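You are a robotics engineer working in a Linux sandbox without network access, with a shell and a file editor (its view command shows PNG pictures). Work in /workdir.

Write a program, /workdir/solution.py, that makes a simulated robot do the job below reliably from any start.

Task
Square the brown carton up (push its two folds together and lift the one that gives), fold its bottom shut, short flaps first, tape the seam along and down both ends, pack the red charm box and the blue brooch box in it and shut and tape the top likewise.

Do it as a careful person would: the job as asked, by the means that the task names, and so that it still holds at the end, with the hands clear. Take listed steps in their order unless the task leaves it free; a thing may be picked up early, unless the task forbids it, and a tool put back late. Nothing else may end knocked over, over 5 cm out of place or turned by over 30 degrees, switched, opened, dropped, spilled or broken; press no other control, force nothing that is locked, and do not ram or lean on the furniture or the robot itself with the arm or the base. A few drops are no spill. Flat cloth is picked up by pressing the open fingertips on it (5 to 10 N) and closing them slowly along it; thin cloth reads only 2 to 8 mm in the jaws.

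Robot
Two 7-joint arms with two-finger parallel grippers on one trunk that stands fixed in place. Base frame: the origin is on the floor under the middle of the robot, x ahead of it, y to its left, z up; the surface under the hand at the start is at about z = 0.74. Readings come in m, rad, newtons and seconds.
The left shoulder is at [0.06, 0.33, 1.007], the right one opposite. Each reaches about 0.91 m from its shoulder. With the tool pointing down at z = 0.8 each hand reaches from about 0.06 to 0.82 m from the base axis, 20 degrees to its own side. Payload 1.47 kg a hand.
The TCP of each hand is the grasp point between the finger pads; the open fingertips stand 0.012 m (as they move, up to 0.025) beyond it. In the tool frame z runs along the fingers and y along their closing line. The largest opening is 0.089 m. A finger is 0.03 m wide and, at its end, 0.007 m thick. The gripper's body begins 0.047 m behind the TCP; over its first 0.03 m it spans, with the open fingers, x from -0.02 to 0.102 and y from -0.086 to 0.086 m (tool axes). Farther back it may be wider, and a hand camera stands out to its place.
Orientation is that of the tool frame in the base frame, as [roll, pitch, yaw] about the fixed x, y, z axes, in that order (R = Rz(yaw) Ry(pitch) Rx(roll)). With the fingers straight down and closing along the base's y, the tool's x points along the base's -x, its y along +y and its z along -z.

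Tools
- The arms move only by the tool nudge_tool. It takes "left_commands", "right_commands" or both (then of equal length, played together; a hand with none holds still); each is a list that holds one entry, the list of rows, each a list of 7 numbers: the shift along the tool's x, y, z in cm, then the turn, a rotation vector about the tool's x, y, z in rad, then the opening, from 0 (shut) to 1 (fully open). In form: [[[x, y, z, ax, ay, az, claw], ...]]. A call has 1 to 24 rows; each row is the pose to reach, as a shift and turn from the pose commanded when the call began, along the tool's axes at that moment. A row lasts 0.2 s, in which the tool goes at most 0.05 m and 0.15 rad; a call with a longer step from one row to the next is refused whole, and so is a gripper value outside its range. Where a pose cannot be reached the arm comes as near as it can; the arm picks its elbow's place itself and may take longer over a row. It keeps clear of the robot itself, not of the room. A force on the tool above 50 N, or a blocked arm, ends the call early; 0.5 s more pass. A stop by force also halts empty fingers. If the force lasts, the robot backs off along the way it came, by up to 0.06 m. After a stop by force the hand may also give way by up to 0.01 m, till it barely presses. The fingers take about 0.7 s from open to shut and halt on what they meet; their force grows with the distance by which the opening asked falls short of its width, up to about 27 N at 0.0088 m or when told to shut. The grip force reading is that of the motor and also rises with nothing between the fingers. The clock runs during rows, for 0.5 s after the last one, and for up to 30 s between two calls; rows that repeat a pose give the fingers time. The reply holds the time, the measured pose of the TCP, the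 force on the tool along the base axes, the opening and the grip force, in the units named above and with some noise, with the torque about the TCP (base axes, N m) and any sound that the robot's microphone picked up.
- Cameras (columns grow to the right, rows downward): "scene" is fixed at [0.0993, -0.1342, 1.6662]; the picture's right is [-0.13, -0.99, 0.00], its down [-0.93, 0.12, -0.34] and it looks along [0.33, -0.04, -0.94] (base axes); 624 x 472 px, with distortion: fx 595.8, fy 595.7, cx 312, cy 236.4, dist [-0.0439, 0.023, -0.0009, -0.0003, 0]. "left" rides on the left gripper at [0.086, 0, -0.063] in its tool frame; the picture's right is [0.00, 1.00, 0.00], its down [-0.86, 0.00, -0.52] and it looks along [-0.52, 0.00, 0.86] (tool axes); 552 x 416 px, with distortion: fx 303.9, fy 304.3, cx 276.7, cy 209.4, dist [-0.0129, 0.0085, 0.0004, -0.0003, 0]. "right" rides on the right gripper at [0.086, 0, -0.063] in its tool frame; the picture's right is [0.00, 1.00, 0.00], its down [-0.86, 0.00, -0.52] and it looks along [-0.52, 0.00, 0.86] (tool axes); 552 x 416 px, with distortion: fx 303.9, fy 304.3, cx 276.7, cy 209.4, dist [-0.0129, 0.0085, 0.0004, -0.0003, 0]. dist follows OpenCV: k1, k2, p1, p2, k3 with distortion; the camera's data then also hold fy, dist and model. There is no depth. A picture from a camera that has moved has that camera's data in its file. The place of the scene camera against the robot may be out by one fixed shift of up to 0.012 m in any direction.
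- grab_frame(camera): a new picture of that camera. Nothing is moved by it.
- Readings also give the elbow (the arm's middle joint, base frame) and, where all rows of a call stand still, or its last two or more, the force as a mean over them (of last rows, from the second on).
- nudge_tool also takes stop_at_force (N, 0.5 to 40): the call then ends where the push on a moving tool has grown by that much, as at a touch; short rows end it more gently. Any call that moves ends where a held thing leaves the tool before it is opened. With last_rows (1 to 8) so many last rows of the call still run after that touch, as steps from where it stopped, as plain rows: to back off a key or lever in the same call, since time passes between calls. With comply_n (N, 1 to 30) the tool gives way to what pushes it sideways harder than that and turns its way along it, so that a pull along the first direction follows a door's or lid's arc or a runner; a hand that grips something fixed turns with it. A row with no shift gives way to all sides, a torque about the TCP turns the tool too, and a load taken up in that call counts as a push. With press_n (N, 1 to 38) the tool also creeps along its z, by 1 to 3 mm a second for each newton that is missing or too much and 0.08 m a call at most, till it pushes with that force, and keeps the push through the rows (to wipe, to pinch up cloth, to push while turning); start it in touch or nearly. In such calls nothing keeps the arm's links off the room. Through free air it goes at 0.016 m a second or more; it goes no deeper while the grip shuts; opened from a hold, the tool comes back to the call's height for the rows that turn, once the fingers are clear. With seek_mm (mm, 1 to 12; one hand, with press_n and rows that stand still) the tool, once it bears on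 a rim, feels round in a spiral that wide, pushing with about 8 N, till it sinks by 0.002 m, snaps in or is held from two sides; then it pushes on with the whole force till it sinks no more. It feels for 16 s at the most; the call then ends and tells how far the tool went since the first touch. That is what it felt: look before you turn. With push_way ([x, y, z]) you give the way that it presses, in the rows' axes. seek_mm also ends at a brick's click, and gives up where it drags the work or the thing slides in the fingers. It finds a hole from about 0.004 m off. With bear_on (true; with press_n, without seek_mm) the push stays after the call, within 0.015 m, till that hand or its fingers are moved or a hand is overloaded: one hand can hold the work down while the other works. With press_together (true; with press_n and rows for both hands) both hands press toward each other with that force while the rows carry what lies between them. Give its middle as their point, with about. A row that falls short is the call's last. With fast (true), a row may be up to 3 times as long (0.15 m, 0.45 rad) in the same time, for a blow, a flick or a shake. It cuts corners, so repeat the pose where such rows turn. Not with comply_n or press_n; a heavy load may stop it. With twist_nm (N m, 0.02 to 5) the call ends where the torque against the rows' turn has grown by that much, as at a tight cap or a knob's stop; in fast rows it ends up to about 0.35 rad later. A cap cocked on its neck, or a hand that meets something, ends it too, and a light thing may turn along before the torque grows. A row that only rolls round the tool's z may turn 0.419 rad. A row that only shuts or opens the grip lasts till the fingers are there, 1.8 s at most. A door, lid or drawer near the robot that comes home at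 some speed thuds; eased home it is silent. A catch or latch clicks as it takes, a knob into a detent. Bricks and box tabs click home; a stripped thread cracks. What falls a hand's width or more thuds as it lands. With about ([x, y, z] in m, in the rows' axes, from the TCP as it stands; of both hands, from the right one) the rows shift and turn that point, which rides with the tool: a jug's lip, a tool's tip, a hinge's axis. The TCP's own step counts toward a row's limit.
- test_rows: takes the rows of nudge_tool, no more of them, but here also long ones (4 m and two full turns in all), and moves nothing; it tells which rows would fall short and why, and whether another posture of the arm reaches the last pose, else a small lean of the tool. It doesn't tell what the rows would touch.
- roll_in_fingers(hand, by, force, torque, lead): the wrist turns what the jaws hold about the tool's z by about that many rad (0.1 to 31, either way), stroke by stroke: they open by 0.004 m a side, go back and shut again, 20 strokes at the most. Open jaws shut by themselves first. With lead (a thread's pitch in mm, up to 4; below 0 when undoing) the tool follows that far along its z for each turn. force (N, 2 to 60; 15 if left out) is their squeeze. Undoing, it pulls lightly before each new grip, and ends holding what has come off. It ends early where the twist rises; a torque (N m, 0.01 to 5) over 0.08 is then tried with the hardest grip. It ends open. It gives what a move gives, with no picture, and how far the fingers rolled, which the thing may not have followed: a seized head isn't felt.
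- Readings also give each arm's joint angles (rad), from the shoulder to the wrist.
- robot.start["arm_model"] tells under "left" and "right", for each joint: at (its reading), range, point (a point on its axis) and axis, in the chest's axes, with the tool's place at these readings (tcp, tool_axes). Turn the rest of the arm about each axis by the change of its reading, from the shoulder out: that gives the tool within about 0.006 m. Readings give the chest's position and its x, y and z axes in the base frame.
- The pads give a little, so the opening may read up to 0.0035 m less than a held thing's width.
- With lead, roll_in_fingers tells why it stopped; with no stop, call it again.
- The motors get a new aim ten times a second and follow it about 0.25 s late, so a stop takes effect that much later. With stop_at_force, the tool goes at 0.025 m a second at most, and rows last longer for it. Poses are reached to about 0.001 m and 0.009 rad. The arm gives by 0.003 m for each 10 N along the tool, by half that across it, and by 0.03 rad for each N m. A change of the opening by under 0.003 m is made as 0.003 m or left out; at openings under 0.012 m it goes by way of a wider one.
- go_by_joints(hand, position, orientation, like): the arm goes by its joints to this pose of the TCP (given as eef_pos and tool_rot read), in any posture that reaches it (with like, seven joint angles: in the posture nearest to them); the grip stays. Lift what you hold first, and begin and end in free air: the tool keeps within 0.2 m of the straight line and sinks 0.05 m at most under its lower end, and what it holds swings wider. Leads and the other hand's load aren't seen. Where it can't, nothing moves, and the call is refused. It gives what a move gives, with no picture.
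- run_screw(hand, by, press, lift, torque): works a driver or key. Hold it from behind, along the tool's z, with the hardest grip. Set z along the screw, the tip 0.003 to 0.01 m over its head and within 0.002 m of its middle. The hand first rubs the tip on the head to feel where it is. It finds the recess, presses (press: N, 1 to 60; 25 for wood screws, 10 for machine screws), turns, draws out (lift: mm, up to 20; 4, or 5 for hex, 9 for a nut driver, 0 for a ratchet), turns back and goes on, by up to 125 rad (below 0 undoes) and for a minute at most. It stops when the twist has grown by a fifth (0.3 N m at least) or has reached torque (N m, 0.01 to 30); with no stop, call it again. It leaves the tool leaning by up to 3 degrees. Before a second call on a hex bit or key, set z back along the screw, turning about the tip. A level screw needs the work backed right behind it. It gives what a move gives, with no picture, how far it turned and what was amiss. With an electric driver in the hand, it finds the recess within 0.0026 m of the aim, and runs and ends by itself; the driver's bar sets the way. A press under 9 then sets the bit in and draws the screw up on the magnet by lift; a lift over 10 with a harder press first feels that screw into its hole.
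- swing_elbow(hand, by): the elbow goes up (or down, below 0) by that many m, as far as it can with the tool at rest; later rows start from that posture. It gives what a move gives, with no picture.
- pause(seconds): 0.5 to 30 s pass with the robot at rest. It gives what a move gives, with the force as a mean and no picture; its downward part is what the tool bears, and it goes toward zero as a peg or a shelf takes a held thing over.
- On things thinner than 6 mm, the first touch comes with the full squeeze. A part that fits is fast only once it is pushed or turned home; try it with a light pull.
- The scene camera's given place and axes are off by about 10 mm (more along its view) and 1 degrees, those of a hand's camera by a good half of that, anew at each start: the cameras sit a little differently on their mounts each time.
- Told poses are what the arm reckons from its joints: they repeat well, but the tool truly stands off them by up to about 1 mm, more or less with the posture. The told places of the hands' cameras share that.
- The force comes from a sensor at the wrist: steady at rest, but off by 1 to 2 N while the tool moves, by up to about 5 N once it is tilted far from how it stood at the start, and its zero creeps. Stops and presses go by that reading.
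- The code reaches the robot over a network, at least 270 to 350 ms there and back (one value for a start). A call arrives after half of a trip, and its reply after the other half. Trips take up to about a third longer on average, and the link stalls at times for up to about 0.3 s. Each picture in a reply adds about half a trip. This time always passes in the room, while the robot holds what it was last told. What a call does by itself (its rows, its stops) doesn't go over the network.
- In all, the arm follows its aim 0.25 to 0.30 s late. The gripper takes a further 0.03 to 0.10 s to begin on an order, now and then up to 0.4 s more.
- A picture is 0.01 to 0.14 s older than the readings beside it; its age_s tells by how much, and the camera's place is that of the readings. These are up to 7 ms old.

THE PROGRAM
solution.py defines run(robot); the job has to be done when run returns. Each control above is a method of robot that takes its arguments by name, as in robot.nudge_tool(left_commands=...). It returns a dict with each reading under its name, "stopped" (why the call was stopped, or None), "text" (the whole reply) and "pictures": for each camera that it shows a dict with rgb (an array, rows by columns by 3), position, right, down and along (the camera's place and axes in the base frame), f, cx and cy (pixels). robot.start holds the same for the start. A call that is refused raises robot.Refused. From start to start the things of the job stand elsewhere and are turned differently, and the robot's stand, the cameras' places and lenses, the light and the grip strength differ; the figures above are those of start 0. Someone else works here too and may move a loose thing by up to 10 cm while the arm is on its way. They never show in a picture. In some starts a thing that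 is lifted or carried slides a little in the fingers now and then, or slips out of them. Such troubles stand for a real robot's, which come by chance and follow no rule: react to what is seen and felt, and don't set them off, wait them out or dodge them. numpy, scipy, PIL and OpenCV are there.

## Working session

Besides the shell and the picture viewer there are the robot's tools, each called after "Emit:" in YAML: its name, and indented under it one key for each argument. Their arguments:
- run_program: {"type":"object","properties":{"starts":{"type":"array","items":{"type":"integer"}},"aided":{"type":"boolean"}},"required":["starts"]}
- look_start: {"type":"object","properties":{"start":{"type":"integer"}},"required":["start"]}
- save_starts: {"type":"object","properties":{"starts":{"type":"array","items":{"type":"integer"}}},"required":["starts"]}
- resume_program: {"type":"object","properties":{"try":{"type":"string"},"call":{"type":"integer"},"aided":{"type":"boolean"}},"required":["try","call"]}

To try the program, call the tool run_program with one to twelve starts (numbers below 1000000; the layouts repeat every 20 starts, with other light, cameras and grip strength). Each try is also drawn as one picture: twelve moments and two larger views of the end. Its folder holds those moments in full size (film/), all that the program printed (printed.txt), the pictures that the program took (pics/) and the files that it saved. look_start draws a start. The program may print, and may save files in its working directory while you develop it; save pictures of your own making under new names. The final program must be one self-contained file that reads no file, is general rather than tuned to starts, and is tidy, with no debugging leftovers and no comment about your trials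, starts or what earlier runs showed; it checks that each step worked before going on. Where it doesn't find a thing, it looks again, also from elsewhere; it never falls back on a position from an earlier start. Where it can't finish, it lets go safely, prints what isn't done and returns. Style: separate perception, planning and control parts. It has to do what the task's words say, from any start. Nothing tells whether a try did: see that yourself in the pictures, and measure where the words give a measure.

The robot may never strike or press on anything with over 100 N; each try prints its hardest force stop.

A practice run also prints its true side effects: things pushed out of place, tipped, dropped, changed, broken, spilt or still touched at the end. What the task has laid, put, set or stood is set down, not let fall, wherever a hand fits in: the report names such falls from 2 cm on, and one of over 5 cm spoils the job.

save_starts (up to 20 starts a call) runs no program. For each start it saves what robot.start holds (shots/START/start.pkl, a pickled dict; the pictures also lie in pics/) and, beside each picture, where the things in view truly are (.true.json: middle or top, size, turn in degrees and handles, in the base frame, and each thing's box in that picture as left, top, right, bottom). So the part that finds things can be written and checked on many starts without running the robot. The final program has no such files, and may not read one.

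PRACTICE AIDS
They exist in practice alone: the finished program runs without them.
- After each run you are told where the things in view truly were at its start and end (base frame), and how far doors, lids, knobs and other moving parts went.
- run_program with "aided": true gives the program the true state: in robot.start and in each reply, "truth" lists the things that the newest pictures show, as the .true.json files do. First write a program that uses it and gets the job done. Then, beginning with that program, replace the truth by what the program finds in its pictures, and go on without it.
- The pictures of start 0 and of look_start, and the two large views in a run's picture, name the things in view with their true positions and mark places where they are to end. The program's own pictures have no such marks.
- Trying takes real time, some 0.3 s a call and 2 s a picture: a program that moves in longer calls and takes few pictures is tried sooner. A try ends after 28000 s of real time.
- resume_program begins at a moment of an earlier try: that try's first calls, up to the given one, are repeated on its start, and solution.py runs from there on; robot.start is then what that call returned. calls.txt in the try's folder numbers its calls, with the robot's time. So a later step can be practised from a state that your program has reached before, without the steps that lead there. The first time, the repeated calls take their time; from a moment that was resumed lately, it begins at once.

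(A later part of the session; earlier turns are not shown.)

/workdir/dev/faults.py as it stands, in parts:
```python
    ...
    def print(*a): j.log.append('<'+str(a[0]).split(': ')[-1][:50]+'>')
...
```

```bash
cd /workdir && cat src/60_tactics.py src/70_hands.py
```

```text
# ======================================================================================
# Planning: who does what, and where the carton is to stand for it
# ======================================================================================

SHORT_FOLD = 135
SHORT_REST, LONG_REST = 70, 48
SQUARE_ENOUGH, SHORT_FOLDED, LONG_FOLDED, SHUT = 70, 55, 27, 80
EASY, HARD = 0.9, 2.5
STATIONS = 600
BOTH_WAYS, EITHER = (1, -1), ((1,), (-1,))
BERTH_WAYS = tuple(itertools.product(BOTH_WAYS, BOTH_WAYS))
PINCHES = tuple(itertools.product((45, 55), (-20, 0, 20)))


class Plan(NamedTuple):
    """skill gives the skill for the thing as it is seen last; tracks tells each hand's part in it."""
    skill: Callable
    tracks: dict
    goal: Thing = None

    @property
    def cost(self):
        return max(track.cost for track in self.tracks.values())

    def paths(self, thing):
        skill = self.skill(thing)
        return {side: skill(*track.choice) for side, track in self.tracks.items()}


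def worst(plans):
    return max(plan.cost for plan in plans) if plans and None not in plans else np.inf


def cheapest(plans):
    return min(filter(None, plans), key=lambda plan: plan.cost, default=None)


def gun_load(grasp):
    return np.c_[grasp.inverse().points(Gun.SPHERES[:, :3]), Gun.SPHERES[:, 3]]


def box_load(box):
    centres = np.linspace(-1, 1, 4)[:, None] * X * (box.half[0] - box.half[1] / 2)
    return np.c_[box_grasp(box).inverse().points(centres), np.full(4, norm(box.half[1:]))]


class Tactics:
    """Each method returns None where there is no way."""

    def __init__(self, planner, world):
        self.planner, self.world = planner, world

    def two_handed(self, carton, skill, variants, goal=None):
        work = carton.blocks() + (goal.blocks() if goal else [])
        tracks = self.planner.pair(skill(carton), list(variants), self.world.blocks("carton"), work)
        return tracks and Plan(skill, tracks, goal)

    def one_handed(self, thing, skill, choices, goal=None, sides=SIDES, **options):
        found = [Plan(skill, {side: track}, goal) for side in sides for track in self.planner.tracks(
            side, skill(thing), list(choices), self.world.blocks(thing.name), thing.blocks(), **options)[:1]]
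        return cheapest(found)

    def passes(self, course, margin=0.008):
        """Whether a thing keeps clear of everything on a course, or at least comes no nearer."""
        room = [self.world.room_around(thing) for thing in course]
        return min(room) > min(margin, room[0] - margin / 3)

    def slides(self, start, goal):
        level = glide(start, goal, 0).inverse()
        return [replace(start, pose=glide(start, goal, t).carry(level.carry(start.pose))) for t in np.linspace(0, 1, 7)]

    def drag(self, carton, goal):
        if not self.passes(self.slides(carton, goal)):
            return None
        spots = ((0.15, 0.0), (0.14, 0.095), (0.14, -0.095))
        plans = [self.two_handed(carton, lambda seen: partial(dragging, seen, goal),
                                 itertools.product([spot], (0, 20), (0, 90, -90)), goal) for spot in spots]
        return cheapest(plans)

    def square(self, carton):
        if self.world.room(carton.opened(OVERFOLD).skin(), "carton") < 0.008:
            return None
        return self.two_handed(carton, lambda seen: partial(squaring, seen), EITHER)

    def tip(self, carton, axis, sense, goal):
        swing = wrap(bearing(goal.pose.R[:, axis]) - bearing(carton.pose.R[:, axis]))
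        course = partial(quarter_turn, axis=axis, sense=sense, spot=goal.pose.p, swing=swing)
        if abs(swing) > 80 or not self.passes(course(carton)):
            return None
        return self.two_handed(carton, lambda seen: partial(tipping, course(seen), axis, sense), PINCHES, goal)

    def carry(self, carton, goal, lift):
        """By a long flap while they stand, else between both hands."""
        if carton.long_flaps.max() > LONG_FOLDED:
            return cheapest(self.tip(carton, axis, 0, goal) for axis in (0, 1))
        if not self.passes(self.slides(carton, goal)):
            return None
        return self.one_handed(carton, lambda seen: partial(carrying, seen, goal, lift),
                               list(itertools.product(BOTH_WAYS, BOTH_WAYS)), goal)

    def fold_short(self, carton, deepest=SHORT_FOLD):
        return self.two_handed(carton, lambda seen: partial(short_folding, seen, deepest), [()])

    def fold_long(self, carton):
        lead = np.diff(carton.long_flaps)[0] * carton.upper_end
        return cheapest(self.two_handed(carton, lambda seen, first=first: partial(long_folding, seen, first), [()])
                        for first in BOTH_WAYS if first * lead > -20)

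    def tape(self, carton, grasp=GUN_GRASP):
        """The gun's plan, and those of the hand that holds the carton ahead of the gun and behind it."""
        blocks, work = self.world.blocks("carton", "tape gun"), carton.blocks()
        helps = ((shutting, ("hover", "near", "climb", "onto", "start"), [(camera, *way) for camera in BOTH_WAYS for way in ((0, 0), (-15, 0), (15, 25), (-15, -25))]),
                 (steadying, ("corner", "down", "cut", "leave"), list(itertools.product(BOTH_WAYS, (20, 45), (0, 70, 135)))))

        @cache
        def holds(index, direction):
            skill, _, variants = helps[index]
            return self.planner.tracks("left", partial(skill, carton), [(direction, *v) for v in variants], blocks, work)

        best = None
        for gun in self.planner.tracks("right", partial(taping, carton, grasp), EITHER, blocks, work,
                                       gun_load(grasp), seeds=24)[:14]:
            if best and gun.cost > worst(best) - 0.15:
                break
            plans = [Plan(lambda seen: partial(taping, seen, grasp), {"right": gun})]
            for index, (skill, stages, _) in enumerate(helps):
                hold = next((t for t in holds(index, *gun.choice)[:40] if gun.gap_during(stages, t) > 0.006), None)
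                if hold is None:
                    break
                plans.append(Plan(partial(partial, skill), {"left": hold}))
            if len(plans) == 3 and worst(plans) < worst(best):
                best = plans
        return best

    def take_gun(self, gun):
        if gun.upper_side < 1:
            return None
        return self.one_handed(gun, lambda seen: partial(gun_taking, seen), [()], sides=["right"], seeds=60)

    def right_gun(self, gun, home):
        """Bring a fallen gun a step nearer to lying where it can be taken."""
        def lay(there):
            spot = there if gun.upper_side else there.rolled(90 * np.sign(gun.pose.R[2, 1]))
            goal = gun.placed(spot.pose.p, there.yaw)
            course = righting_course(gun, goal)
            course.append(course[-1].upsets()[-1] if gun.upper_side < 0 else there)
            rolls = np.array([state.pose.points(ROLL_CENTRE) for state in course[4:]])
            if self.world.table.inset(rolls).min() < 0.05 or not self.passes(course, 0.015):
                return None
            return self.one_handed(gun, lambda seen: partial(righting, righting_course(seen, goal)),
                                   list(itertools.product(BOTH_WAYS, (0, 20, 40))), course[-1], seeds=8)

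        shifts = sorted(itertools.product(np.linspace(-0.2, 0.08, 8), np.linspace(-0.08, 0.28, 10)), key=norm)
        goals = (home.moved(*shift, by) for shift in shifts for by in (0, 25, -25) if gun.upper_side >= 0)
        halts = (home.moved(*shift, by) for by in (0, 45, -45, 90, -90, 135, -135, 180) for shift in shifts[::2])
        halts = (halt for halt in halts if gun.upper_side < 1 or halt.distance(gun) > 0.1)
        return next(filter(None, map(lay, itertools.chain(filter(self.take_gun, goals), halts))), None)

    def put_back(self, thing, side, grasp, open_grip):
        return self.one_handed(thing, lambda seen: partial(putting_back, seen), [(grasp, open_grip)], sides=[side], seeds=60)

    def take_box(self, box):
        return self.one_handed(box, lambda seen: partial(box_taking, seen), EITHER, seeds=8)

    def pack(self, carton, box, side, way):
        return self.one_handed(carton, lambda seen: partial(packing, seen, box, box_grasp(box)), [way],
                               sides=[side], seeds=8)

    def out_of_the_way(self, box, side):
        """The box at a place further from the middle of the table, where a hand can put it and take it again."""
        def remoteness(there):
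            return there.blocks()[0].distance(self.world.middle)

        def free(there):
            corners = there.blocks()[0].corners()
            rim = (corners[:, None] + corners).reshape(-1, 3) / 2
            return table.inset(corners).min() > 0.015 and self.world.room(rim, box.name) > 0.035

        table = self.world.table
        spots = table.pose.points(level_grid(np.arange(0.06, 0.45, 0.03), np.arange(0.05, table.width, 0.02), 0.0))
        places = [box.placed(spot, bearing(table.pose.R[:, 0]) + by) for spot in spots.reshape(-1, 3) for by in (0, 180)]
        places = sorted((there for there in places if remoteness(there) > remoteness(box) + 0.03), key=remoteness)
        return next((there for there in filter(free, reversed(places))
                     if worst([self.put_back(there, side, box_grasp(box), 1.0), self.take_box(there)]) < EASY), None)

    def given(self, thing):
        return Tactics(self.planner, self.world.having(thing))

    def for_taping(self, carton):
        """All that shutting and taping the carton takes where it stands."""
        plans = self.tape(carton.folded(90, LONG_REST))
        return plans and [*plans, self.fold_long(carton), self.given(carton).take_gun(self.world.things["tape gun"])]

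    def for_packing(self, carton, ways):
        """All that packing the carton and folding its short flaps takes where it stands; the boxes' plans come first."""
        boxes, fold = self.world.boxes, self.fold_short(carton)
        takes = [fold and self.given(carton).take_box(box) for box in boxes]
        if None in takes:
            return None
        packs = [[self.pack(carton, box, *take.tracks, way) for box, take in zip(boxes, takes)] for way in ways]
        return [*min(packs, key=worst), *takes, fold]

    def stations(self, carton, yaws, overhang=-0.008, margin=0.02):
        """The carton at some of the places and turns where it stands on the table, clear of everything."""
        table, level, (body,) = self.world.table, level_frame(carton, 0.0), carton.blocks()
        skin, corners = level.inverse().points(carton.skin()[::2]), self.world.corners("carton")
        spots = level_grid(np.arange(0.08, 0.3, 0.015), np.arange(0.2, table.width - 0.2, 0.015), 0.0)
        spots, found = table.pose.points(spots).reshape(-1, 1, 3), []
        for yaw in yaws:
            points, around = spots + skin @ turn(UP, yaw).T, level.points((corners - spots) @ turn(UP, yaw))
            room = np.minimum(self.world.room(points, "carton"), body.distance(around).min(1))
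            footing = table.inset(points[:, skin[:, 2] < TABLE + 0.012]).min(1)
            found += [(spot[0], yaw) for spot in spots[(room > margin) & (footing > -overhang)]]
        return [carton.placed(*found[index]) for index in self.planner.random.permutation(len(found))[:STATIONS]]

    def best_move(self, carton, stations, need, move, enough=8):
        """The plan that brings the carton to a station where what it needs next is easiest done.

        need gives the plans for that at a station. Stations are tried in turn, then round the best one.
        """
        rated = {}

        def rate(index):
            cost = worst(need(stations[index]))
            plan = cost < np.inf and move(stations[index])
            effort = max(plan.cost, 0.6) + carton.distance(stations[index]) if plan else np.inf
            rated[index] = cost + 0.5 * effort, plan

        def ranked():
            return sorted((index for index in rated if rated[index][1]), key=lambda index: rated[index][0])

        def with_errors(index):
            errors = ((0.006, 0.005, 2.5), (-0.006, 0.005, -2.5), (0.0, -0.007, 0.0))
            return rated[index][0] + np.mean([min(3.0, worst(need(stations[index].moved(*e)))) for e in errors])

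        for index in range(len(stations)):
            rate(index)
            if len(ranked()) >= enough:
                break
        if not ranked():
            return None
        best = stations[ranked()[0]]
        for index in sorted(set(range(len(stations))) - set(rated), key=lambda i: best.distance(stations[i]))[:2 * enough]:
            rate(index)
        return rated[min(ranked()[:4], key=with_errors)][1]

    def drag_to_square(self, carton):
        """A slide to where the flat carton can be squared up, or else to where such a slide can begin."""
        def onward(there):
            return [next(filter(None, (self.drag(there, goal) for goal in sorted(goals, key=there.distance)[:8])), None)]

        yaws = [yaw for yaw in np.r_[-130:-49:5, 50:131:5] if abs(wrap(yaw - carton.yaw)) < 125]
        goals, slide = self.stations(carton, yaws, 0.06, 0.012), partial(self.drag, carton)
        plan = self.best_move(carton, goals, lambda there: [self.square(there)], slide, 16)
        goals = [] if plan else list(filter(self.square, goals))
        if goals:
            return self.best_move(carton, self.stations(carton, carton.yaw + np.arange(-60, 61, 10), 0.13), onward, slide)
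        return plan

    def carry_for(self, carton, need, lift):
        stations = self.stations(carton, carton.yaw + np.arange(-120, 121, 8))
        return self.best_move(carton, stations, need, lambda there: self.carry(carton, there, lift))

    def tips(self, carton, end):
        """The quarter turns that bring an end nearer to being up: axis, sense and the carton after it."""
        turns = [(axis, sense, carton.tipped(carton.pose.R[:, axis], 90 * sense).settled())
                 for axis in (0, 1) for sense in BOTH_WAYS if abs(carton.pose.R[2, axis]) < 0.5]
        return [turned for turned in turns if turned[2].upper_end * end > carton.upper_end * end]

    def tip_toward(self, carton, end, need):
        """A quarter turn toward having an end up, or else a swing on the table that makes one possible."""
        def onward(there):
            if there.upper_end == end:
                return need(there)
            return [cheapest(self.tip(there, *turned) for turned in self.tips(there, end))]

        def swings(axis):
            return np.arange(-30, 31, 10) - wrap(bearing(carton.pose.R[:, axis]) + 90, 180)

        def search(axis, sense, tipped):
            if abs(swings(axis).mean()) > 62 or not self.planner.pair(
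                    partial(tipping, [carton] * 2, axis, sense), list(PINCHES), self.world.blocks("carton")):
                return None
            return self.best_move(carton, self.stations(tipped, tipped.yaw + swings(axis)), onward,
                                  partial(self.tip, carton, axis, sense), 5)

        return (cheapest(search(*turned) for turned in self.tips(carton, end))
                or cheapest(search(axis, 0, carton) for axis in {turned[0] for turned in self.tips(carton, end)}))


# ======================================================================================
# Control
# ======================================================================================

ROW_SHIFT, ROW_TURN, CALL_ROWS = 0.045, 0.14, 24
STRIDE, LOADED_STRIDE = 0.9, 0.45


class Hands:
    """The robot's controls, in poses of the base frame."""

    def __init__(self, robot):
        self.robot = robot
        self.reading = dict(robot.start)
        chest = Pose(vec(*self.reading["chest position"]),
                     Rotation.from_matrix(np.array(self.reading["chest axes"]).T).as_matrix())
        self.arms = {side: Arm(self.reading["arm_model"][side], chest) for side in SIDES}
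        self.aim = {side: self.pose(side) for side in SIDES}
        self.load = {side: NO_LOAD for side in SIDES}
        self.heard = ""

    def pose(self, side):
        R = Rotation.from_euler("xyz", self.reading[side + "_tool_rot"]).as_matrix()
        return Pose(vec(*self.reading[side + "_eef_pos"]), R, float(np.clip(self.opening(side) / JAW_SPAN, 0, 1)))

    def joints(self, side):
        return vec(*self.reading[side + "_joint angles"])

    def force(self, side):
        return vec(*self.reading[side + "_wrist_force"])

    def opening(self, side):
        return self.reading[side + "_opening"]

    def spheres(self, side):
        return np.r_[hand_spheres(self.pose(side).grip), self.load[side]]

    def hull(self, side):
        return self.arms[side].hull(self.joints(side), self.spheres(side))

    def note(self, reply):
        self.reading.update(reply)
        self.heard += " ".join(line for line in reply["text"].split("\n") if line.startswith("heard"))
        return reply["stopped"]

    def rest(self, seconds=0.5):
        self.note(self.robot.pause(seconds=seconds))

    def picture(self, camera):
        reply = self.robot.grab_frame(camera=camera)
        self.note(reply)
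        return self.view(camera, reply["pictures"][camera])

    def view(self, camera, picture):
        hulls = [self.arms[side].hull(self.joints(side), hand_spheres(self.pose(side).grip)) for side in SIDES]
        return View(camera, picture, np.concatenate([np.c_[centres, radii] for centres, radii in hulls]))

    def hop(self, side, goal, stride, retry=True):
        """Go straight by the joints to a posture; where that is refused, in shorter strides or by the tool."""
        start = self.joints(side)
        count = int(np.ceil(np.abs(goal - start).max() / stride + 1e-9))
        for t in np.arange(1, count + 1) / count:
            q = start + (goal - start) * t
            pose = self.arms[side].pose(q, self.aim[side].grip)
            try:
                stop = self.note(self.robot.go_by_joints(
                    hand=side, position=pose.p.tolist(), like=q.tolist(),
                    orientation=Rotation.from_matrix(pose.R).as_euler("xyz").tolist()))
            except self.robot.Refused:
                stop = self.hop(side, q, stride / 4, False) if retry else self.move(side, pose, step=0.02)
            self.aim[side] = self.pose(side).gripping(pose.grip) if stop else pose
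            if stop:
                return stop
        return None

    def follow(self, paths, step=ROW_SHIFT, patience=3, **options):
        """Lead the hands together through their lists of poses; returns why they stopped, if they did.

        Card that springs off a pad is reported as a held thing lost; hands with no load go on after that.
        """
        rows, last = {side: [] for side in paths}, dict(self.aim)
        for goals in zip(*paths.values()):
            goals = dict(zip(paths, goals))
            count = max(max(norm(goal.p - last[side].p) / step,
                            norm(to_rotvec(last[side].R.T @ goal.R)) / ROW_TURN) for side, goal in goals.items())
            count = int(np.ceil(count + 1e-9))
            for side, goal in goals.items():
                rows[side] += [last[side].toward(goal, (k + 1) / count) for k in range(count)]
            last.update(goals)
        while rows[side]:
            part = {side: poses[:CALL_ROWS] for side, poses in rows.items()}
            commands = {side + "_commands": [[self.row(side, pose) for pose in poses]] for side, poses in part.items()}
            stop = self.note(self.robot.nudge_tool(**commands, **options))
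            for side, poses in part.items():
                self.aim[side] = self.pose(side).gripping(poses[-1].grip) if stop else poses[-1]
            if stop and "held thing" in stop and not any(len(self.load[side]) for side in paths) and patience:
                done = int(re.search(r"row (\d+)|$", stop)[1] or 1) - 1
                return self.follow({side: poses[done:] for side, poses in rows.items()}, step, patience - 1, **options)
            if stop or any(map(self.fell_short, paths)):
                return stop or "an arm fell short of its aim"
            rows = {side: poses[CALL_ROWS:] for side, poses in rows.items()}
        return None

    def fell_short(self, side):
        return norm(self.pose(side).p - self.aim[side].p) > 0.01 + 0.0012 * norm(self.force(side))

    def holds(self, side):
        """Whether something keeps the jaws from shutting as far as they were told to."""
        return self.opening(side) > self.aim[side].grip * JAW_SPAN + 0.0018

    def row(self, side, pose):
        local = self.aim[side].inverse().carry(pose)
        shift, twist = local.p * 100, Rotation.from_matrix(local.R).as_rotvec()
        return [*shift.tolist(), *twist.tolist(), float(np.clip(pose.grip, 0, 1))]

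    def move(self, side, *poses, **options):
        return self.follow({side: poses}, **options)

    def shift(self, side, by, **options):
        return self.move(side, self.aim[side].shifted(by), **options)

    def grip(self, side, grip):
        if abs(grip - self.aim[side].grip) > 0.01:
            self.aim[side] = self.aim[side].gripping(grip)
            self.move(side, self.aim[side])

    def bear(self, ways, force, unloaded, give):
        """Shift the hands, each along its way, till they push with a force; give is in metres a newton."""
        for tries_left in range(4, -1, -1):
            missing = force + np.mean([(self.force(side) - unloaded[side]) @ way for side, way in ways.items()])
            if abs(missing) < 0.15 * force or not tries_left:
                return force - missing
            by = np.clip(missing * give, -0.004, 0.004)
            self.follow({side: [self.aim[side].shifted(way * by)] for side, way in ways.items()})
```

```bash
cd /workdir && cat src/75_mover.py src/78_worker.py src/79_taper.py
```

```text
class Mover:
    """Brings the arms through free air to where their work begins."""

    def __init__(self, hands, planner):
        self.hands, self.planner = hands, planner
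        self.blocks = lambda: UNSEEN_ROOM
        self.middle = vec(0.5, -0.1, TABLE)
        self.cares = {side: () for side in SIDES}
        self.standing_by = {}

    def routes(self, goals, order):
        hulls, routes = {side: self.hands.hull(side) for side in SIDES}, {}
        for side in order:
            (q, grip), load = goals[side], self.hands.load[side]
            hand = np.r_[hand_spheres(min(grip, self.hands.pose(side).grip)), load]
            routes[side] = self.planner.route(side, self.hands.joints(side), q, hand, self.blocks(),
                                              hulls[other(side)], self.cares[side])
            if routes[side] is None:
                return None
            hulls[side] = self.hands.arms[side].hull(q, np.r_[hand_spheres(grip), load])
        return routes

    def reach(self, goals):
        """Go to postures and openings, given by side; tells whether there was a way."""
        routes = next(filter(None, (self.routes(goals, order) for order in itertools.permutations(goals))), {})
        for side, route in routes.items():
            grip = goals[side][1]
            self.hands.grip(side, min(grip, self.hands.aim[side].grip))
            for q in route:
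                stop = self.hands.hop(side, q, LOADED_STRIDE if len(self.hands.load[side]) else STRIDE)
                if stop:
                    raise Setback(f"the {side} arm did not get through: {stop}")
            self.hands.grip(side, grip)
        return bool(routes)

    def point_camera(self, side, eye, target, rolls=range(-180, 180, 30)):
        """Bring a hand's camera to a viewpoint; tells whether there was a way."""
        load, needs = self.hands.load[side], self.cares[side][:1]
        grip = self.hands.aim[side].grip if len(load) else 1.0
        poses = [camera_pose(eye, target, roll, grip) for roll in rolls]
        choices = [(pose,) for pose in poses if all(need(pose.p, pose.R) > 0 for need in needs)]
        tracks = choices and self.planner.tracks(side, lambda pose: {"hover": [pose]}, choices, self.blocks(),
                                                 load=load, near=self.hands.joints(side), seeds=8)
        return any(self.reach({side: (track.q[0], grip)}) for track in tracks[:4])

    def stand_by(self, *sides):
        """Bring arms out of the way, to where their cameras overlook the table."""
        def there(side):
            return side in self.standing_by and norm(self.hands.joints(side) - self.standing_by[side]) < 0.05

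        for side in 2 * (sides or SIDES):
            out = self.hands.arms[side].mirror
            eyes = (vec(0.36, self.middle[1] + out * y, z) for y, z in ((0.42, 1.22), (0.46, 1.3), (0.36, 1.36)))
            if not there(side) and any(self.point_camera(side, eye, self.middle + UP * 0.08) for eye in eyes):
                self.standing_by[side] = self.hands.joints(side)
        if not all(map(there, sides or SIDES)):
            raise Setback("an arm found no way out")

    def begin(self, plan, thing):
        """Bring the hands of a plan to their first poses."""
        paths = plan.paths(thing)
        goals = {side: (track.q[0], paths[side]["hover"][0].grip) for side, track in plan.tracks.items()}
        if not self.reach(goals):
            raise Setback("there is no way to where the work begins")


def adjusted(poses, planned, actual):
    """Poses with the same offset, in the tool's own axes, as an actual pose has from a planned one."""
    offset = planned.inverse().carry(actual)
    return [pose.carry(offset).gripping(pose.grip) for pose in poses]


class Worker:
    """Plays the skills' paths, given by side and stage, and feels whether they take hold."""

    def __init__(self, hands):
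        self.hands = hands

    def play(self, paths, *stages, step=0.02, guard=None, patience=3):
        """With a guard the hands go slowly, and it is a setback if they meet that much more force."""
        poses = {side: sum((path[stage] for stage in stages), []) for side, path in paths.items()}
        stop = self.hands.follow(poses, step, patience, **({"stop_at_force": guard} if guard else {}))
        if stop:
            raise Setback(stop)

    def approach(self, paths, *stages):
        self.play(paths, *stages, guard=12)

    def forces(self, paths):
        self.hands.rest()
        return {side: self.hands.force(side) for side in paths}

    def press(self, paths, stage, ways, force, give, later=(), step=0.008):
        """Play a stage that ends in touch, set the push, and pass on to later stages how far that took the hands."""
        unloaded = self.forces(paths)
        self.play(paths, stage, step=step)
        if self.hands.bear(ways, force, unloaded, give) < 0.5 * force:
            raise Setback("the hand did not meet the carton")
        for side, path in paths.items():
            path.update({name: adjusted(path[name], path[stage][-1], self.hands.aim[side]) for name in later})

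    def drag(self, paths):
        for side, path in paths.items():
            self.press({side: path}, "touch", {side: -UP}, 7.0, 0.0004, ["slide"], step=0.004)
        self.play(paths, "slide", step=0.012)
        self.play(paths, "leave")

    def square(self, paths):
        self.approach(paths, "down")
        unloaded = self.forces(paths)
        self.play(paths, "pop", step=0.005)
        if min(norm(self.hands.force(side) - unloaded[side]) for side in paths) > 16:
            self.play(paths, "down", "near", "hover", step=0.01)
            raise Setback("the fold did not give")
        self.play(paths, "rise", step=0.01)
        self.play(paths, "pin", step=0.005)
        if max(self.hands.force(side)[2] - unloaded[side][2] for side in paths) < 9:
            raise Setback("the hand did not pin the carton")
        self.play(paths, "overfold")
        self.play(paths, "back", step=0.015)
        self.play(paths, "leave", step=0.015)

    def tip(self, paths):
        ways = {side: unit(path["pinch"][0].p - path["near"][0].p) for side, path in paths.items()}
        self.press(paths, "pinch", ways, 9.0, 0.0006, ["turn", "down"], step=0.01)
        self.play(paths, "turn", step=0.025)
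        self.play(paths, "down", "release", step=0.008)
        self.play(paths, "leave", step=0.03)

    def carry(self, paths):
        (side, path), = paths.items()
        self.hands.grip(side, 0.0)
        if not self.hands.holds(side):
            raise Setback("the grip did not take hold")
        self.play(paths, "carry", step=0.015, patience=0)
        self.play(paths, "down", step=0.008)
        self.hands.grip(side, path["release"][0].grip)
        self.play(paths, "leave")

    def fold_short(self, paths):
        """Flaps that come to rest on what is packed are folded far enough."""
        self.play({side: {"fold": path["fold"][:-2]} for side, path in paths.items()}, "fold", guard=20)
        self.hands.follow({side: path["fold"][-2:] for side, path in paths.items()}, stop_at_force=7)
        self.play(paths, "back", "leave")

    def fold_long(self, paths):
        self.play(paths, "hold", guard=25)
        self.play(paths, "first", guard=35)
        self.play(paths, "cross")
        self.play(paths, "second", guard=35)
        self.play(paths, "back", "leave")

    def grasp(self, paths, width):
        (side, path), = paths.items()
        self.hands.grip(side, path["lift"][0].grip)
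        if not self.hands.holds(side) or abs(self.hands.opening(side) - width + 0.001) > 0.0045:
            self.hands.grip(side, path["near"][0].grip)
            self.play(paths, "hover")
            raise Setback("the grip did not take hold")

    def set_down(self, paths):
        """Lower what is held till it stands, and let go; if it meets something early, take it up again."""
        (side, path), = paths.items()
        self.play(paths, "hover")
        if not self.hands.move(side, *path["near"], step=0.01, stop_at_force=4.0):
            self.hands.move(side, path["down"][0].shifted(-UP * 0.01), step=0.002, stop_at_force=3.0)
        if not self.hands.holds(side):
            raise Setback("the hand lost what it held")
        if self.hands.aim[side].p[2] > path["down"][0].p[2] + 0.022:
            raise Setback("something is in the way of what is set down")
        self.hands.load[side] = NO_LOAD
        self.hands.grip(side, path["release"][0].grip)
        self.play(paths, "leave", step=0.015)

    @contextmanager
    def holding(self, paths):
        """Keep the left hand pressed on the lid meanwhile."""
        self.play(paths, "hover")
        self.press(paths, "press", {"left": -UP}, 12.0, 0.0005)
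        yield
        self.play(paths, "hover")

    def withdraw(self, carton):
        """Let go of the carton, and raise the hands from wherever they are till they are clear of it."""
        block, = carton.blocks()
        height, paths = block.corners()[:, 2].max() + 0.06, {}
        for side in SIDES:
            loaded = len(self.hands.load[side])
            if self.hands.holds(side) and not loaded:
                self.hands.shift(side, -UP * 0.025, step=0.002, stop_at_force=3.0)
                self.hands.grip(side, 0.5)
            aim = self.hands.aim[side]
            lowest = aim.points(self.hands.spheres(side)[:, :3])[:, 2].min()
            if lowest < height:
                outside = block.distance(aim.p) > -0.005 and not loaded
                back = aim.shifted(UP * 0.005 + unit(at_height(aim.p - block.centre, 0)) * 0.02 * outside)
                paths[side] = [back, back.shifted(UP * (height - lowest))]
        for side in [*paths] * 2:
            self.hands.move(side, paths[side].pop(0), step=0.01, stop_at_force=15.0)


class Taper:
    """Leads the gun along its path. The tape takes only under a firm push, and is then heard to rip off the roll.

    rips counts that sound for each end of the carton; the gun goes toward the end that direction names.
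    """

    def __init__(self, worker, path, direction, rips):
        self.worker, self.hands, self.path, self.direction, self.rips = worker, worker.hands, path, direction, rips
        self.onward = unit(path["start"][1].p - path["start"][0].p)
        self.unloaded, self.extra = None, np.zeros(3)

    def lead(self, poses, step=0.006, guard=None):
        self.worker.play({"right": {"on": [pose.shifted(self.extra) for pose in poses]}}, "on", step=step, guard=guard)

    def roll(self, stage, way, force, give):
        """Set the push anew at each pose, and harder where the tape is not heard; returns how often it was."""
        self.hands.heard = ""
        for index, pose in enumerate(self.path[stage]):
            self.lead([pose])
            if self.hands.bear({"right": way}, force, self.unloaded, give) < 0.5 * force:
                raise Setback("the gun did not meet the carton")
            self.extra = self.hands.aim["right"].p - pose.p
            if self.hands.heard.count("rip") <= index:
                self.hands.bear({"right": way}, 1.3 * force, self.unloaded, give)
        return self.hands.heard.count("rip")

    def start(self):
        self.lead(self.path["hover"], step=0.02)
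        self.lead(self.path["near"], step=0.02, guard=12)
        self.unloaded = self.worker.forces(["right"])
        self.rips[-self.direction] += self.roll("climb", self.onward, 5.8, 0.0018)
        self.extra = np.zeros(3)
        self.lead(self.path["onto"])
        self.roll("start", -UP, 8.0, 0.0005)

    def cross(self):
        self.roll("along", -UP, 8.0, 0.0006)

    def finish(self):
        self.extra = np.clip(self.extra, -0.004, 0.004)
        self.lead(self.path["corner"])
        self.unloaded = self.worker.forces(["right"])
        self.rips[self.direction] += self.roll("down", -self.onward, 5.8, 0.0012)
        for _ in range(3):
            self.lead(self.path["cut"])
            if "snap" in self.hands.heard:
                return self.lead(self.path["leave"], step=0.01)
            self.extra = self.extra - self.onward * 0.002
        raise Setback("the tape was not cut")
```

```bash
cd /workdir && cat src/80_job.py src/90_run.py
```

```text
# ======================================================================================
# The job
# ======================================================================================

ATTEMPTS = 5


class Held(NamedTuple):
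    """A thing as it lay, the pose on it at which the tool took it, and the opening that frees it."""
    thing: Thing
    grasp: Pose
    open_grip: float


class Bench:
    """Keeps track of where things are, and brings the hands to them."""

    def __init__(self, robot):
        self.hands = Hands(robot)
        self.planner = Planner(self.hands.arms)
        self.eyes, self.mover, self.worker = Eyes(self.hands), Mover(self.hands, self.planner), Worker(self.hands)
        self.world, self.rounds = None, 0
        self.views, self.rivals, self.held, self.lost, self.homes = [], [], {}, {}, {}

    @property
    def carton(self):
        return self.world.things["carton"]

    @property
    def tactics(self):
        return Tactics(self.planner, self.world)

    def adopt(self, world):
        self.world, self.mover.blocks, self.mover.middle = world, world.blocks, world.middle

    def expect(self, carton, *rivals):
        """Note the state that the carton should be in, and others that it may be in instead."""
        self.world.things["carton"], self.rivals = carton, list(rivals)

    def in_hand(self, side):
        thing, grasp, _ = self.held[side]
        return replace(thing, pose=self.hands.pose(side).carry(grasp.inverse()))

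    def look(self, *cameras):
        hiding = [block for side in self.held for block in self.in_hand(side).blocks()]
        return [view.without(hiding) for view in self.eyes.look(*cameras)]

    def tour(self):
        """Bring the free hands' cameras to one viewpoint after another, a little elsewhere each time round."""
        shift = 0.05 * heading(110 * self.rounds) * bool(self.rounds)
        self.rounds += 1
        self.mover.stand_by()
        for side in [side for side in SIDES if side not in self.held]:
            out = self.hands.arms[side].mirror
            y = out * 0.25 - 0.1
            for eye, target, rolls in (((0.33, y, 1.2), (0.62, -0.12, TABLE), (150, 180, 210)),
                                       ((0.38, y - out * 0.22, 1.22), (0.62, out * 0.1 - 0.1, TABLE), (90, -90)),
                                       ((0.36, y - out * 0.05, 1.19), (0.7, -0.12, 0.8), (0,)),
                                       ((0.42, y, 1.28), (0.48, y - out * 0.06, TABLE), (0,))):
                if self.mover.point_camera(side, eye + shift, vec(*target), rolls):
                    yield side
            self.mover.stand_by(side)
        yield from ("scene", *SIDES)

    def survey(self):
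        """Look at the table from many places, which also tells how the cameras sit."""
        self.views = [self.hands.picture(camera) for camera in self.tour()]
        self.eyes.calibrate(self.views)
        self.adopt(first_world(self.views))

    def update(self, sought=()):
        """Take over what the latest views show; returns the names of the things that they do."""
        seen = set()
        for name, thing in {**self.world.things, **self.lost}.items():
            guesses = [thing, *self.rivals] if name == "carton" else [thing]
            sighting = follow_up(self.views, self.world, guesses, name in sought or name in self.lost)
            if believed(sighting):
                self.world.things[name] = sighting.thing
                self.lost.pop(name, None)
                seen.add(name)
        return seen

    def review(self, *wanted):
        """Stand back and see where everything is; look from other places for the carton and what else is wanted."""
        self.mover.stand_by()
        self.views = self.look()
        missing = {"carton", *wanted} - self.update()
        if missing:
            self.views = [view for camera in self.tour() for view in self.look(camera)]
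            missing -= self.update(missing)
        if missing:
            raise Setback(f"the {missing.pop()} was not found")
        self.rivals = []

    def locate(self, name):
        if name in self.lost:
            self.review(name)
        return self.world.things[name]

    def approach(self, name, planning):
        """Bring the hands over a thing that is still where it was seen; returns the plan and its paths."""
        plan, confirmed = None, False
        for _ in range(ATTEMPTS):
            thing = self.locate(name)
            plan = plan if confirmed else planning(thing)
            if not plan:
                raise Cramped(f"the hands have no room at the {name}")
            self.mover.begin(plan, thing)
            views = unhidden(self.look("scene", *plan.tracks), self.world, thing)
            sighting = refine(views, thing)
            clear = believed(sighting) or confirmed and sighting.support > 0.6 * enough_support(thing)
            if clear and sighting.thing.distance(thing) < (0.02 if confirmed else 0.01):
                thing = self.world.things[name] = refine(views + unhidden(self.views, self.world, thing), thing).thing
                paths = plan.paths(thing)
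                self.worker.play(paths, "hover")
                return plan, paths
            self.review(name)
            confirmed = self.world.things[name].distance(thing) < 0.005
        raise Setback(f"the {name} does not keep still")

    def close_in(self, name, planning):
        """Go on till the hands all but touch the thing, and take a last look."""
        plan, paths = self.approach(name, planning)
        self.worker.approach(paths, "near")
        if has_moved(self.look("scene", *paths), self.world, self.world.things[name]):
            self.worker.approach(paths, "hover")
            raise Setback(f"the {name} has moved")
        return plan, paths

    def work_on_carton(self, planning, action, outcomes=None):
        """Do something to the carton and see what has become of it; outcomes gives its likely states."""
        plan, paths = self.close_in("carton", planning)
        self.expect(*(outcomes(self.carton) if outcomes else [plan.goal]), self.carton)
        action(paths)
        self.review()

    def pick_up(self, name, planning, grasp, width, load):
        paths = self.close_in(name, planning)[1]
        (side, path), = paths.items()
        self.worker.grasp(paths, width)
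        self.hands.load[side], self.mover.cares[side] = load, carrying_cares(grasp, self.world.table)
        self.held[side] = Held(self.world.things.pop(name), grasp, path["near"][0].grip)
        self.homes.setdefault(name, self.held[side].thing)
        self.worker.play(paths, "lift", step=0.012)

    def present_grasp(self, side):
        """The tool's pose on the thing that it holds, which may have slid in the fingers."""
        if not self.hands.holds(side):
            raise Setback("the hand lost what it held")
        thing, grasp, _ = self.held[side]
        sighting = refine_held(self.eyes.look(side), self.in_hand(side), grasp.p)
        if sighting.support < 0.3 or thing.upper_side < 1:
            return grasp
        return sighting.thing.pose.inverse().carry(self.hands.pose(side)).gripping(grasp.grip)

    def sound_grasp(self, side, leeway):
        """The present grasp; what has slid too far is put down, to be taken anew."""
        grasp, held, palm = self.present_grasp(side), self.held[side], vec(0, 0, -0.1)
        if norm(grasp.points(palm) - held.grasp.points(palm)) > leeway:
            self.mover.stand_by(other(side))
            self.put_down(side, held.thing)
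            raise Setback(f"the {held.thing.name} had slid in the fingers")
        return grasp

    def put_down(self, side, there):
        _, grasp, open_grip = self.held[side]
        plan = self.tactics.put_back(there, side, grasp, open_grip)
        if not plan:
            raise Setback(f"the place for the {there.name} is out of reach")
        self.mover.begin(plan, there)
        self.worker.set_down({side: putting_back(there, self.present_grasp(side), open_grip)})
        self.let_go(side)
        self.world.things[there.name] = there
        self.review(there.name)

    def let_go(self, side):
        self.hands.load[side], self.mover.cares[side] = NO_LOAD, ()
        return self.held.pop(side).thing

    def recover(self):
        """After a setback, get clear and see how things stand."""
        for side in [side for side in self.held if not self.hands.holds(side)]:
            thing = self.let_go(side)
            self.lost[thing.name] = thing
        if self.world:
            self.worker.withdraw(self.carton)
            self.review()


class Job(Bench):
    """Each step looks, plans, acts and checks; after a Setback it can be run again."""

    def __init__(self, robot):
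        super().__init__(robot)
        self.berth_way, self.packed, self.rips = None, {}, Counter()

    def square(self):
        for limit in (EASY, HARD, HARD):
            if self.carton.skew < 45 and worst([self.tactics.square(self.carton)]) > limit:
                self.work_on_carton(self.tactics.drag_to_square, self.worker.drag)
        if self.carton.skew < SQUARE_ENOUGH:
            self.work_on_carton(self.tactics.square, self.worker.square,
                                lambda carton: [carton.opened(skew) for skew in (84, 70, 50, 30)])
        if self.carton.skew < SQUARE_ENOUGH:
            raise Setback("the carton is not square")

    def turn_up(self, end):
        def need(carton):
            return [self.tactics.fold_short(carton) if end == BOTTOM else self.tactics.carry(carton, carton, 0.02)]

        for _ in range(6):
            if self.carton.upper_end == end:
                return
            self.work_on_carton(lambda carton: self.tactics.tip_toward(carton, end, need), self.worker.tip)
        raise Setback("the carton did not turn over")

    def make_room(self, need):
        """Carry the carton to where what comes next is easy, unless it is so already."""
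        lift = 0.005 if self.packed else 0.02
        action = self.worker.tip if self.carton.long_flaps.max() > LONG_FOLDED else self.worker.carry
        for limit in (EASY, HARD):
            if worst(need(self.carton)) > limit:
                self.work_on_carton(lambda carton: self.tactics.carry_for(carton, need, lift), action)

    def fold_short(self, end):
        self.turn_up(end)
        for deepest in SHORT_FOLD + vec(0, 10):
            if self.carton.short_flaps.min() < SHORT_FOLDED:
                if not self.tactics.fold_short(self.carton):
                    self.make_room(lambda carton: [self.tactics.fold_short(carton)])
                self.work_on_carton(partial(self.tactics.fold_short, deepest=deepest), self.worker.fold_short,
                                    lambda carton: [carton.folded(angle) for angle in (SHORT_REST, SHORT_REST / 2)])
        if self.carton.short_flaps.min() < SHORT_FOLDED:
            raise Setback("the short flaps did not stay down")

    def fold_long(self, end):
        self.fold_short(end)
        if self.carton.long_flaps.max() < LONG_FOLDED:
            self.make_room(self.tactics.for_taping)
        if self.carton.long_flaps.min() < LONG_FOLDED:
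            self.work_on_carton(self.tactics.fold_long, self.worker.fold_long, lambda carton: [
                carton.folded(90, angles) for angles in (LONG_REST, (LONG_REST, 0), (0, LONG_REST))])
        if self.carton.long_flaps.min() < LONG_FOLDED:
            raise Setback("the long flaps did not fold")

    def right_gun(self):
        plan, paths = self.close_in(Gun.name, lambda gun: self.tactics.right_gun(gun, self.homes.get(Gun.name, gun)))
        self.lost[Gun.name] = self.world.things[Gun.name] = plan.goal
        self.worker.carry(paths)

    def take_gun(self):
        if self.held:
            return
        for _ in range(3):
            if not self.tactics.take_gun(self.locate(Gun.name)):
                self.right_gun()
        self.pick_up(Gun.name, self.tactics.take_gun, GUN_GRASP, HANDLE_HIGH[1] - HANDLE_LOW[1], gun_load(GUN_GRASP))

    def tape(self, end):
        if self.carton.upper_end != end or not self.tactics.tape(self.carton):
            self.put_gun_back()
            self.fold_long(end)
            self.make_room(self.tactics.for_taping)
        self.take_gun()
        plans = self.tactics.tape(self.carton)
        if not plans:
            raise Setback("the seam is out of the gun's reach")
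        rolling, shut, steady = plans
        self.mover.begin(rolling, self.carton)
        self.mover.begin(shut, self.carton)
        views = self.look("scene", "left")
        sighting = refine(views, self.carton)
        if sighting.support < 0.4 or sighting.thing.distance(self.carton) > 0.015:
            raise Setback("the carton has moved")
        self.expect(refine(views + self.views, self.carton).thing)
        grasp, (direction,) = self.sound_grasp("right", 0.025), rolling.tracks["right"].choice
        taper = Taper(self.worker, taping(self.carton, grasp, direction), direction, self.rips)
        self.expect(self.carton.folded(90, 90), self.carton.folded(90, LONG_REST))
        with self.worker.holding(shut.paths(self.carton)):
            taper.start()
        self.mover.stand_by("left")
        taper.cross()
        self.mover.begin(steady, self.carton)
        with self.worker.holding(steady.paths(self.carton)):
            taper.finish()
        self.review()
        if self.carton.long_flaps.min() < SHUT or self.tape_is_missing():
            raise Setback("the tape does not cover the seam and both ends")
        self.expect(self.carton.sealed())
        self.rips.clear()

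    def tape_is_missing(self):
        """An end that the pictures leave in doubt is looked at from close by; out of reach, the sound has to tell."""
        carton = self.carton
        for end in BOTH_WAYS:
            wall = level_frame(carton, carton.lid_height - 0.03, end).carry(Pose(X * HALF_LENGTH, np.eye(3)))
            eyes = [wall.points(vec(x, y, z)) for x, z in ((0.17, 0.22), (0.11, 0.2), (0.12, 0.27)) for y in (0, 0.1, -0.1)]
            if not all(tape_shown(self.views, carton, end)):
                if any(self.mover.point_camera("left", eye, wall.p) for eye in eyes):
                    self.views += self.look("left")
        self.mover.stand_by()
        shown = {end: tape_shown(self.views, carton, end) for end in (0, *BOTH_WAYS)}
        return (any(False in stretches for stretches in shown.values())
                or any(None in shown[end] and self.rips[end] < len(shown[end]) for end in BOTH_WAYS))

    def put_gun_back(self):
        home = self.homes.get(Gun.name)
        if home and (self.held or not self.locate(Gun.name).lies_like(home)):
            self.take_gun()
            self.put_down("right", home)
            if not self.locate(Gun.name).lies_like(home):
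                raise Setback("the tape gun is not in its place")
        self.homes.pop(Gun.name, None)

    def take_box(self, box):
        if not self.held:
            box = self.locate(box.name)
            self.pick_up(box.name, self.tactics.take_box, box_grasp(box), 2 * box.half[1], box_load(box))
        return next(iter(self.held))

    def make_way(self):
        """Put down what is held, or else put the box that is most in the way further off."""
        for side, held in self.held.items():
            return self.put_down(side, held.thing)
        for box in sorted(self.world.boxes, key=lambda box: box.blocks()[0].distance(self.world.middle)):
            take = self.tactics.take_box(box)
            there = take and self.tactics.out_of_the_way(box, *take.tracks)
            if there:
                return self.put_down(self.take_box(box), there)

    def for_packing(self, carton):
        return self.tactics.for_packing(carton, [self.berth_way] if self.packed else BERTH_WAYS)

    def prepare_packing(self):
        self.make_room(self.for_packing)
        plans = self.for_packing(self.carton)
        if worst(plans) == np.inf:
            raise Cramped("the carton cannot be packed where it stands")
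        self.berth_way, = (track.choice for track in plans[0].tracks.values())

    def is_inside(self, box):
        """Look into the carton for a box, from right above it if it does not show at once."""
        if shows_inside(self.views, self.carton, box):
            return True
        for side in SIDES:
            if self.mover.point_camera(side, at_height(self.carton.pose.p, TABLE + 0.4), self.carton.pose.p):
                return shows_inside(self.look(side), self.carton, box)
        return False

    def pack(self, colour):
        box = Box.lying(colour)
        if box.name not in self.lost or not self.is_inside(box):
            if not self.held:
                self.locate(box.name)
                if worst(self.tactics.for_packing(self.carton, [self.berth_way])) > HARD:
                    self.prepare_packing()
            side = self.take_box(box)
            box = self.held[side].thing
            self.approach("carton", lambda carton: self.tactics.pack(carton, box, side, self.berth_way))
            grasp = self.sound_grasp(side, 0.011)
            self.worker.set_down({side: packing(self.carton, box, grasp, *self.berth_way)})
            lay = self.let_go(side)
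            self.review()
            if box.upper_side >= 0 and not self.is_inside(box):
                self.lost[box.name] = lay
                raise Setback(f"the {box.name} is not in the carton")
        self.packed[box.name] = self.lost.pop(box.name, box)
        self.mover.stand_by()

    def steps(self):
        def closing(name, end):
            return [(f"fold the {name}'s short flaps", partial(self.fold_short, end)),
                    (f"fold the {name}'s long flaps", partial(self.fold_long, end)), ("take the tape gun", self.take_gun),
                    (f"tape the {name}", partial(self.tape, end)), ("put the tape gun back", self.put_gun_back)]

        return [("find the things", self.survey), ("square the carton up", self.square),
                ("turn its bottom up", partial(self.turn_up, BOTTOM)), *closing("bottom", BOTTOM),
                ("turn its top up", partial(self.turn_up, TOP)), ("set it ready for packing", self.prepare_packing),
                ("pack the red box", partial(self.pack, "red")), ("pack the blue box", partial(self.pack, "blue")),
                *closing("top", TOP)]

    def attempt(self, name, step):
        """Try a step till it works; tells whether it did."""
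        trouble = None
        for _ in range(ATTEMPTS):
            try:
                if trouble:
                    self.recover()
                if isinstance(trouble, Cramped):
                    self.make_way()
                step()
                return True
            except (Setback, self.hands.robot.Refused) as setback:
                trouble = setback
                print(f"Could not {name} yet: {setback}")
        return False

    def give_up(self):
        """Put down what is held and get clear."""
        with suppress(Setback, self.hands.robot.Refused):
            self.recover()
        for side, held in list(self.held.items()):
            with suppress(Setback, self.hands.robot.Refused):
                self.put_down(side, held.thing)

    def do(self):
        steps = self.steps()
        while steps and self.attempt(*steps[0]):
            del steps[0]
        if steps:
            self.give_up()
            print("Not done:", "; ".join(name for name, _ in steps))


def run(robot):
    Job(robot).do()
```

```bash
cd /workdir && awk 'length>120 {print FILENAME":"FNR": "length}' src/*.py; cat dev/ed.py; grep -n "packed" dev/*.py exp/*.py | head -20; cat > /tmp/unused.py <<'E'
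import ast,re,sys
s=open('solution.py').read(); t=ast.parse(s)
names=set()
for n in ast.walk(t):
    if isinstance(n,(ast.FunctionDef,ast.ClassDef)): names.add(n.name)
    if isinstance(n,ast.Name) and isinstance(n.ctx,ast.Store) and n.id.isupper(): names.add(n.id)
    if isinstance(n,(ast.Import,ast.ImportFrom)):
        for a in n.names: names.add(a.asname or a.name)
    if isinstance(n,ast.Attribute) and isinstance(n.ctx,ast.Store): names.add(n.attr)
for n in sorted(names):
    if len(re.findall(r'\b'+n+r'\b',s))<2: print('unused',n)
# unused locals / args
for f in ast.walk(t):
    if isinstance(f,ast.FunctionDef):
        st={n.id for n in ast.walk(f) if isinstance(n,ast.Name) and isinstance(n.ctx,ast.Store)}|{a.arg for a in f.args.args}
        ld={n.id for n in ast.walk(f) if isinstance(n,ast.Name) and isinstance(n.ctx,ast.Load)}
        for n in st-ld-{'_','self','cls'}: print('local',f.name,n)
E
python3 /tmp/unused.py
```

```text
src/25_things.py:76: 123
src/25_things.py:322: 123
src/25_things.py:337: 127
src/25_things.py:355: 124
src/35_finding.py:134: 155
src/35_finding.py:193: 121
src/50_motion_planning.py:25: 121
src/55_skills.py:41: 121
src/55_skills.py:135: 121
src/55_skills.py:274: 132
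src/60_tactics.py:112: 167
src/60_tactics.py:113: 125
src/60_tactics.py:118: 121
src/60_tactics.py:160: 125
src/60_tactics.py:181: 121
src/60_tactics.py:195: 121
src/60_tactics.py:243: 123
src/60_tactics.py:250: 121
src/60_tactics.py:257: 122
src/80_job.py:297: 124
src/80_job.py:373: 122
import glob,os
def P(f):
    return '/workdir/'+f if os.path.exists('/workdir/'+f) else glob.glob('/workdir/src/%s*'%f)[0]
def sub(f,a,b):
    f=P(f); s=open(f).read(); assert s.count(a)==1,(f,a[:60],s.count(a)); open(f,'w').write(s.replace(a,b))
def between(f,a,b,new):
    f=P(f); s=open(f).read(); i=s.index(a); j=s.index(b,i+1) if b else len(s); open(f,'w').write(s[:i]+new+s[j:])
dev/dry.py:57:        key=(kind,name,len(s.packed))
local likely_places score
```

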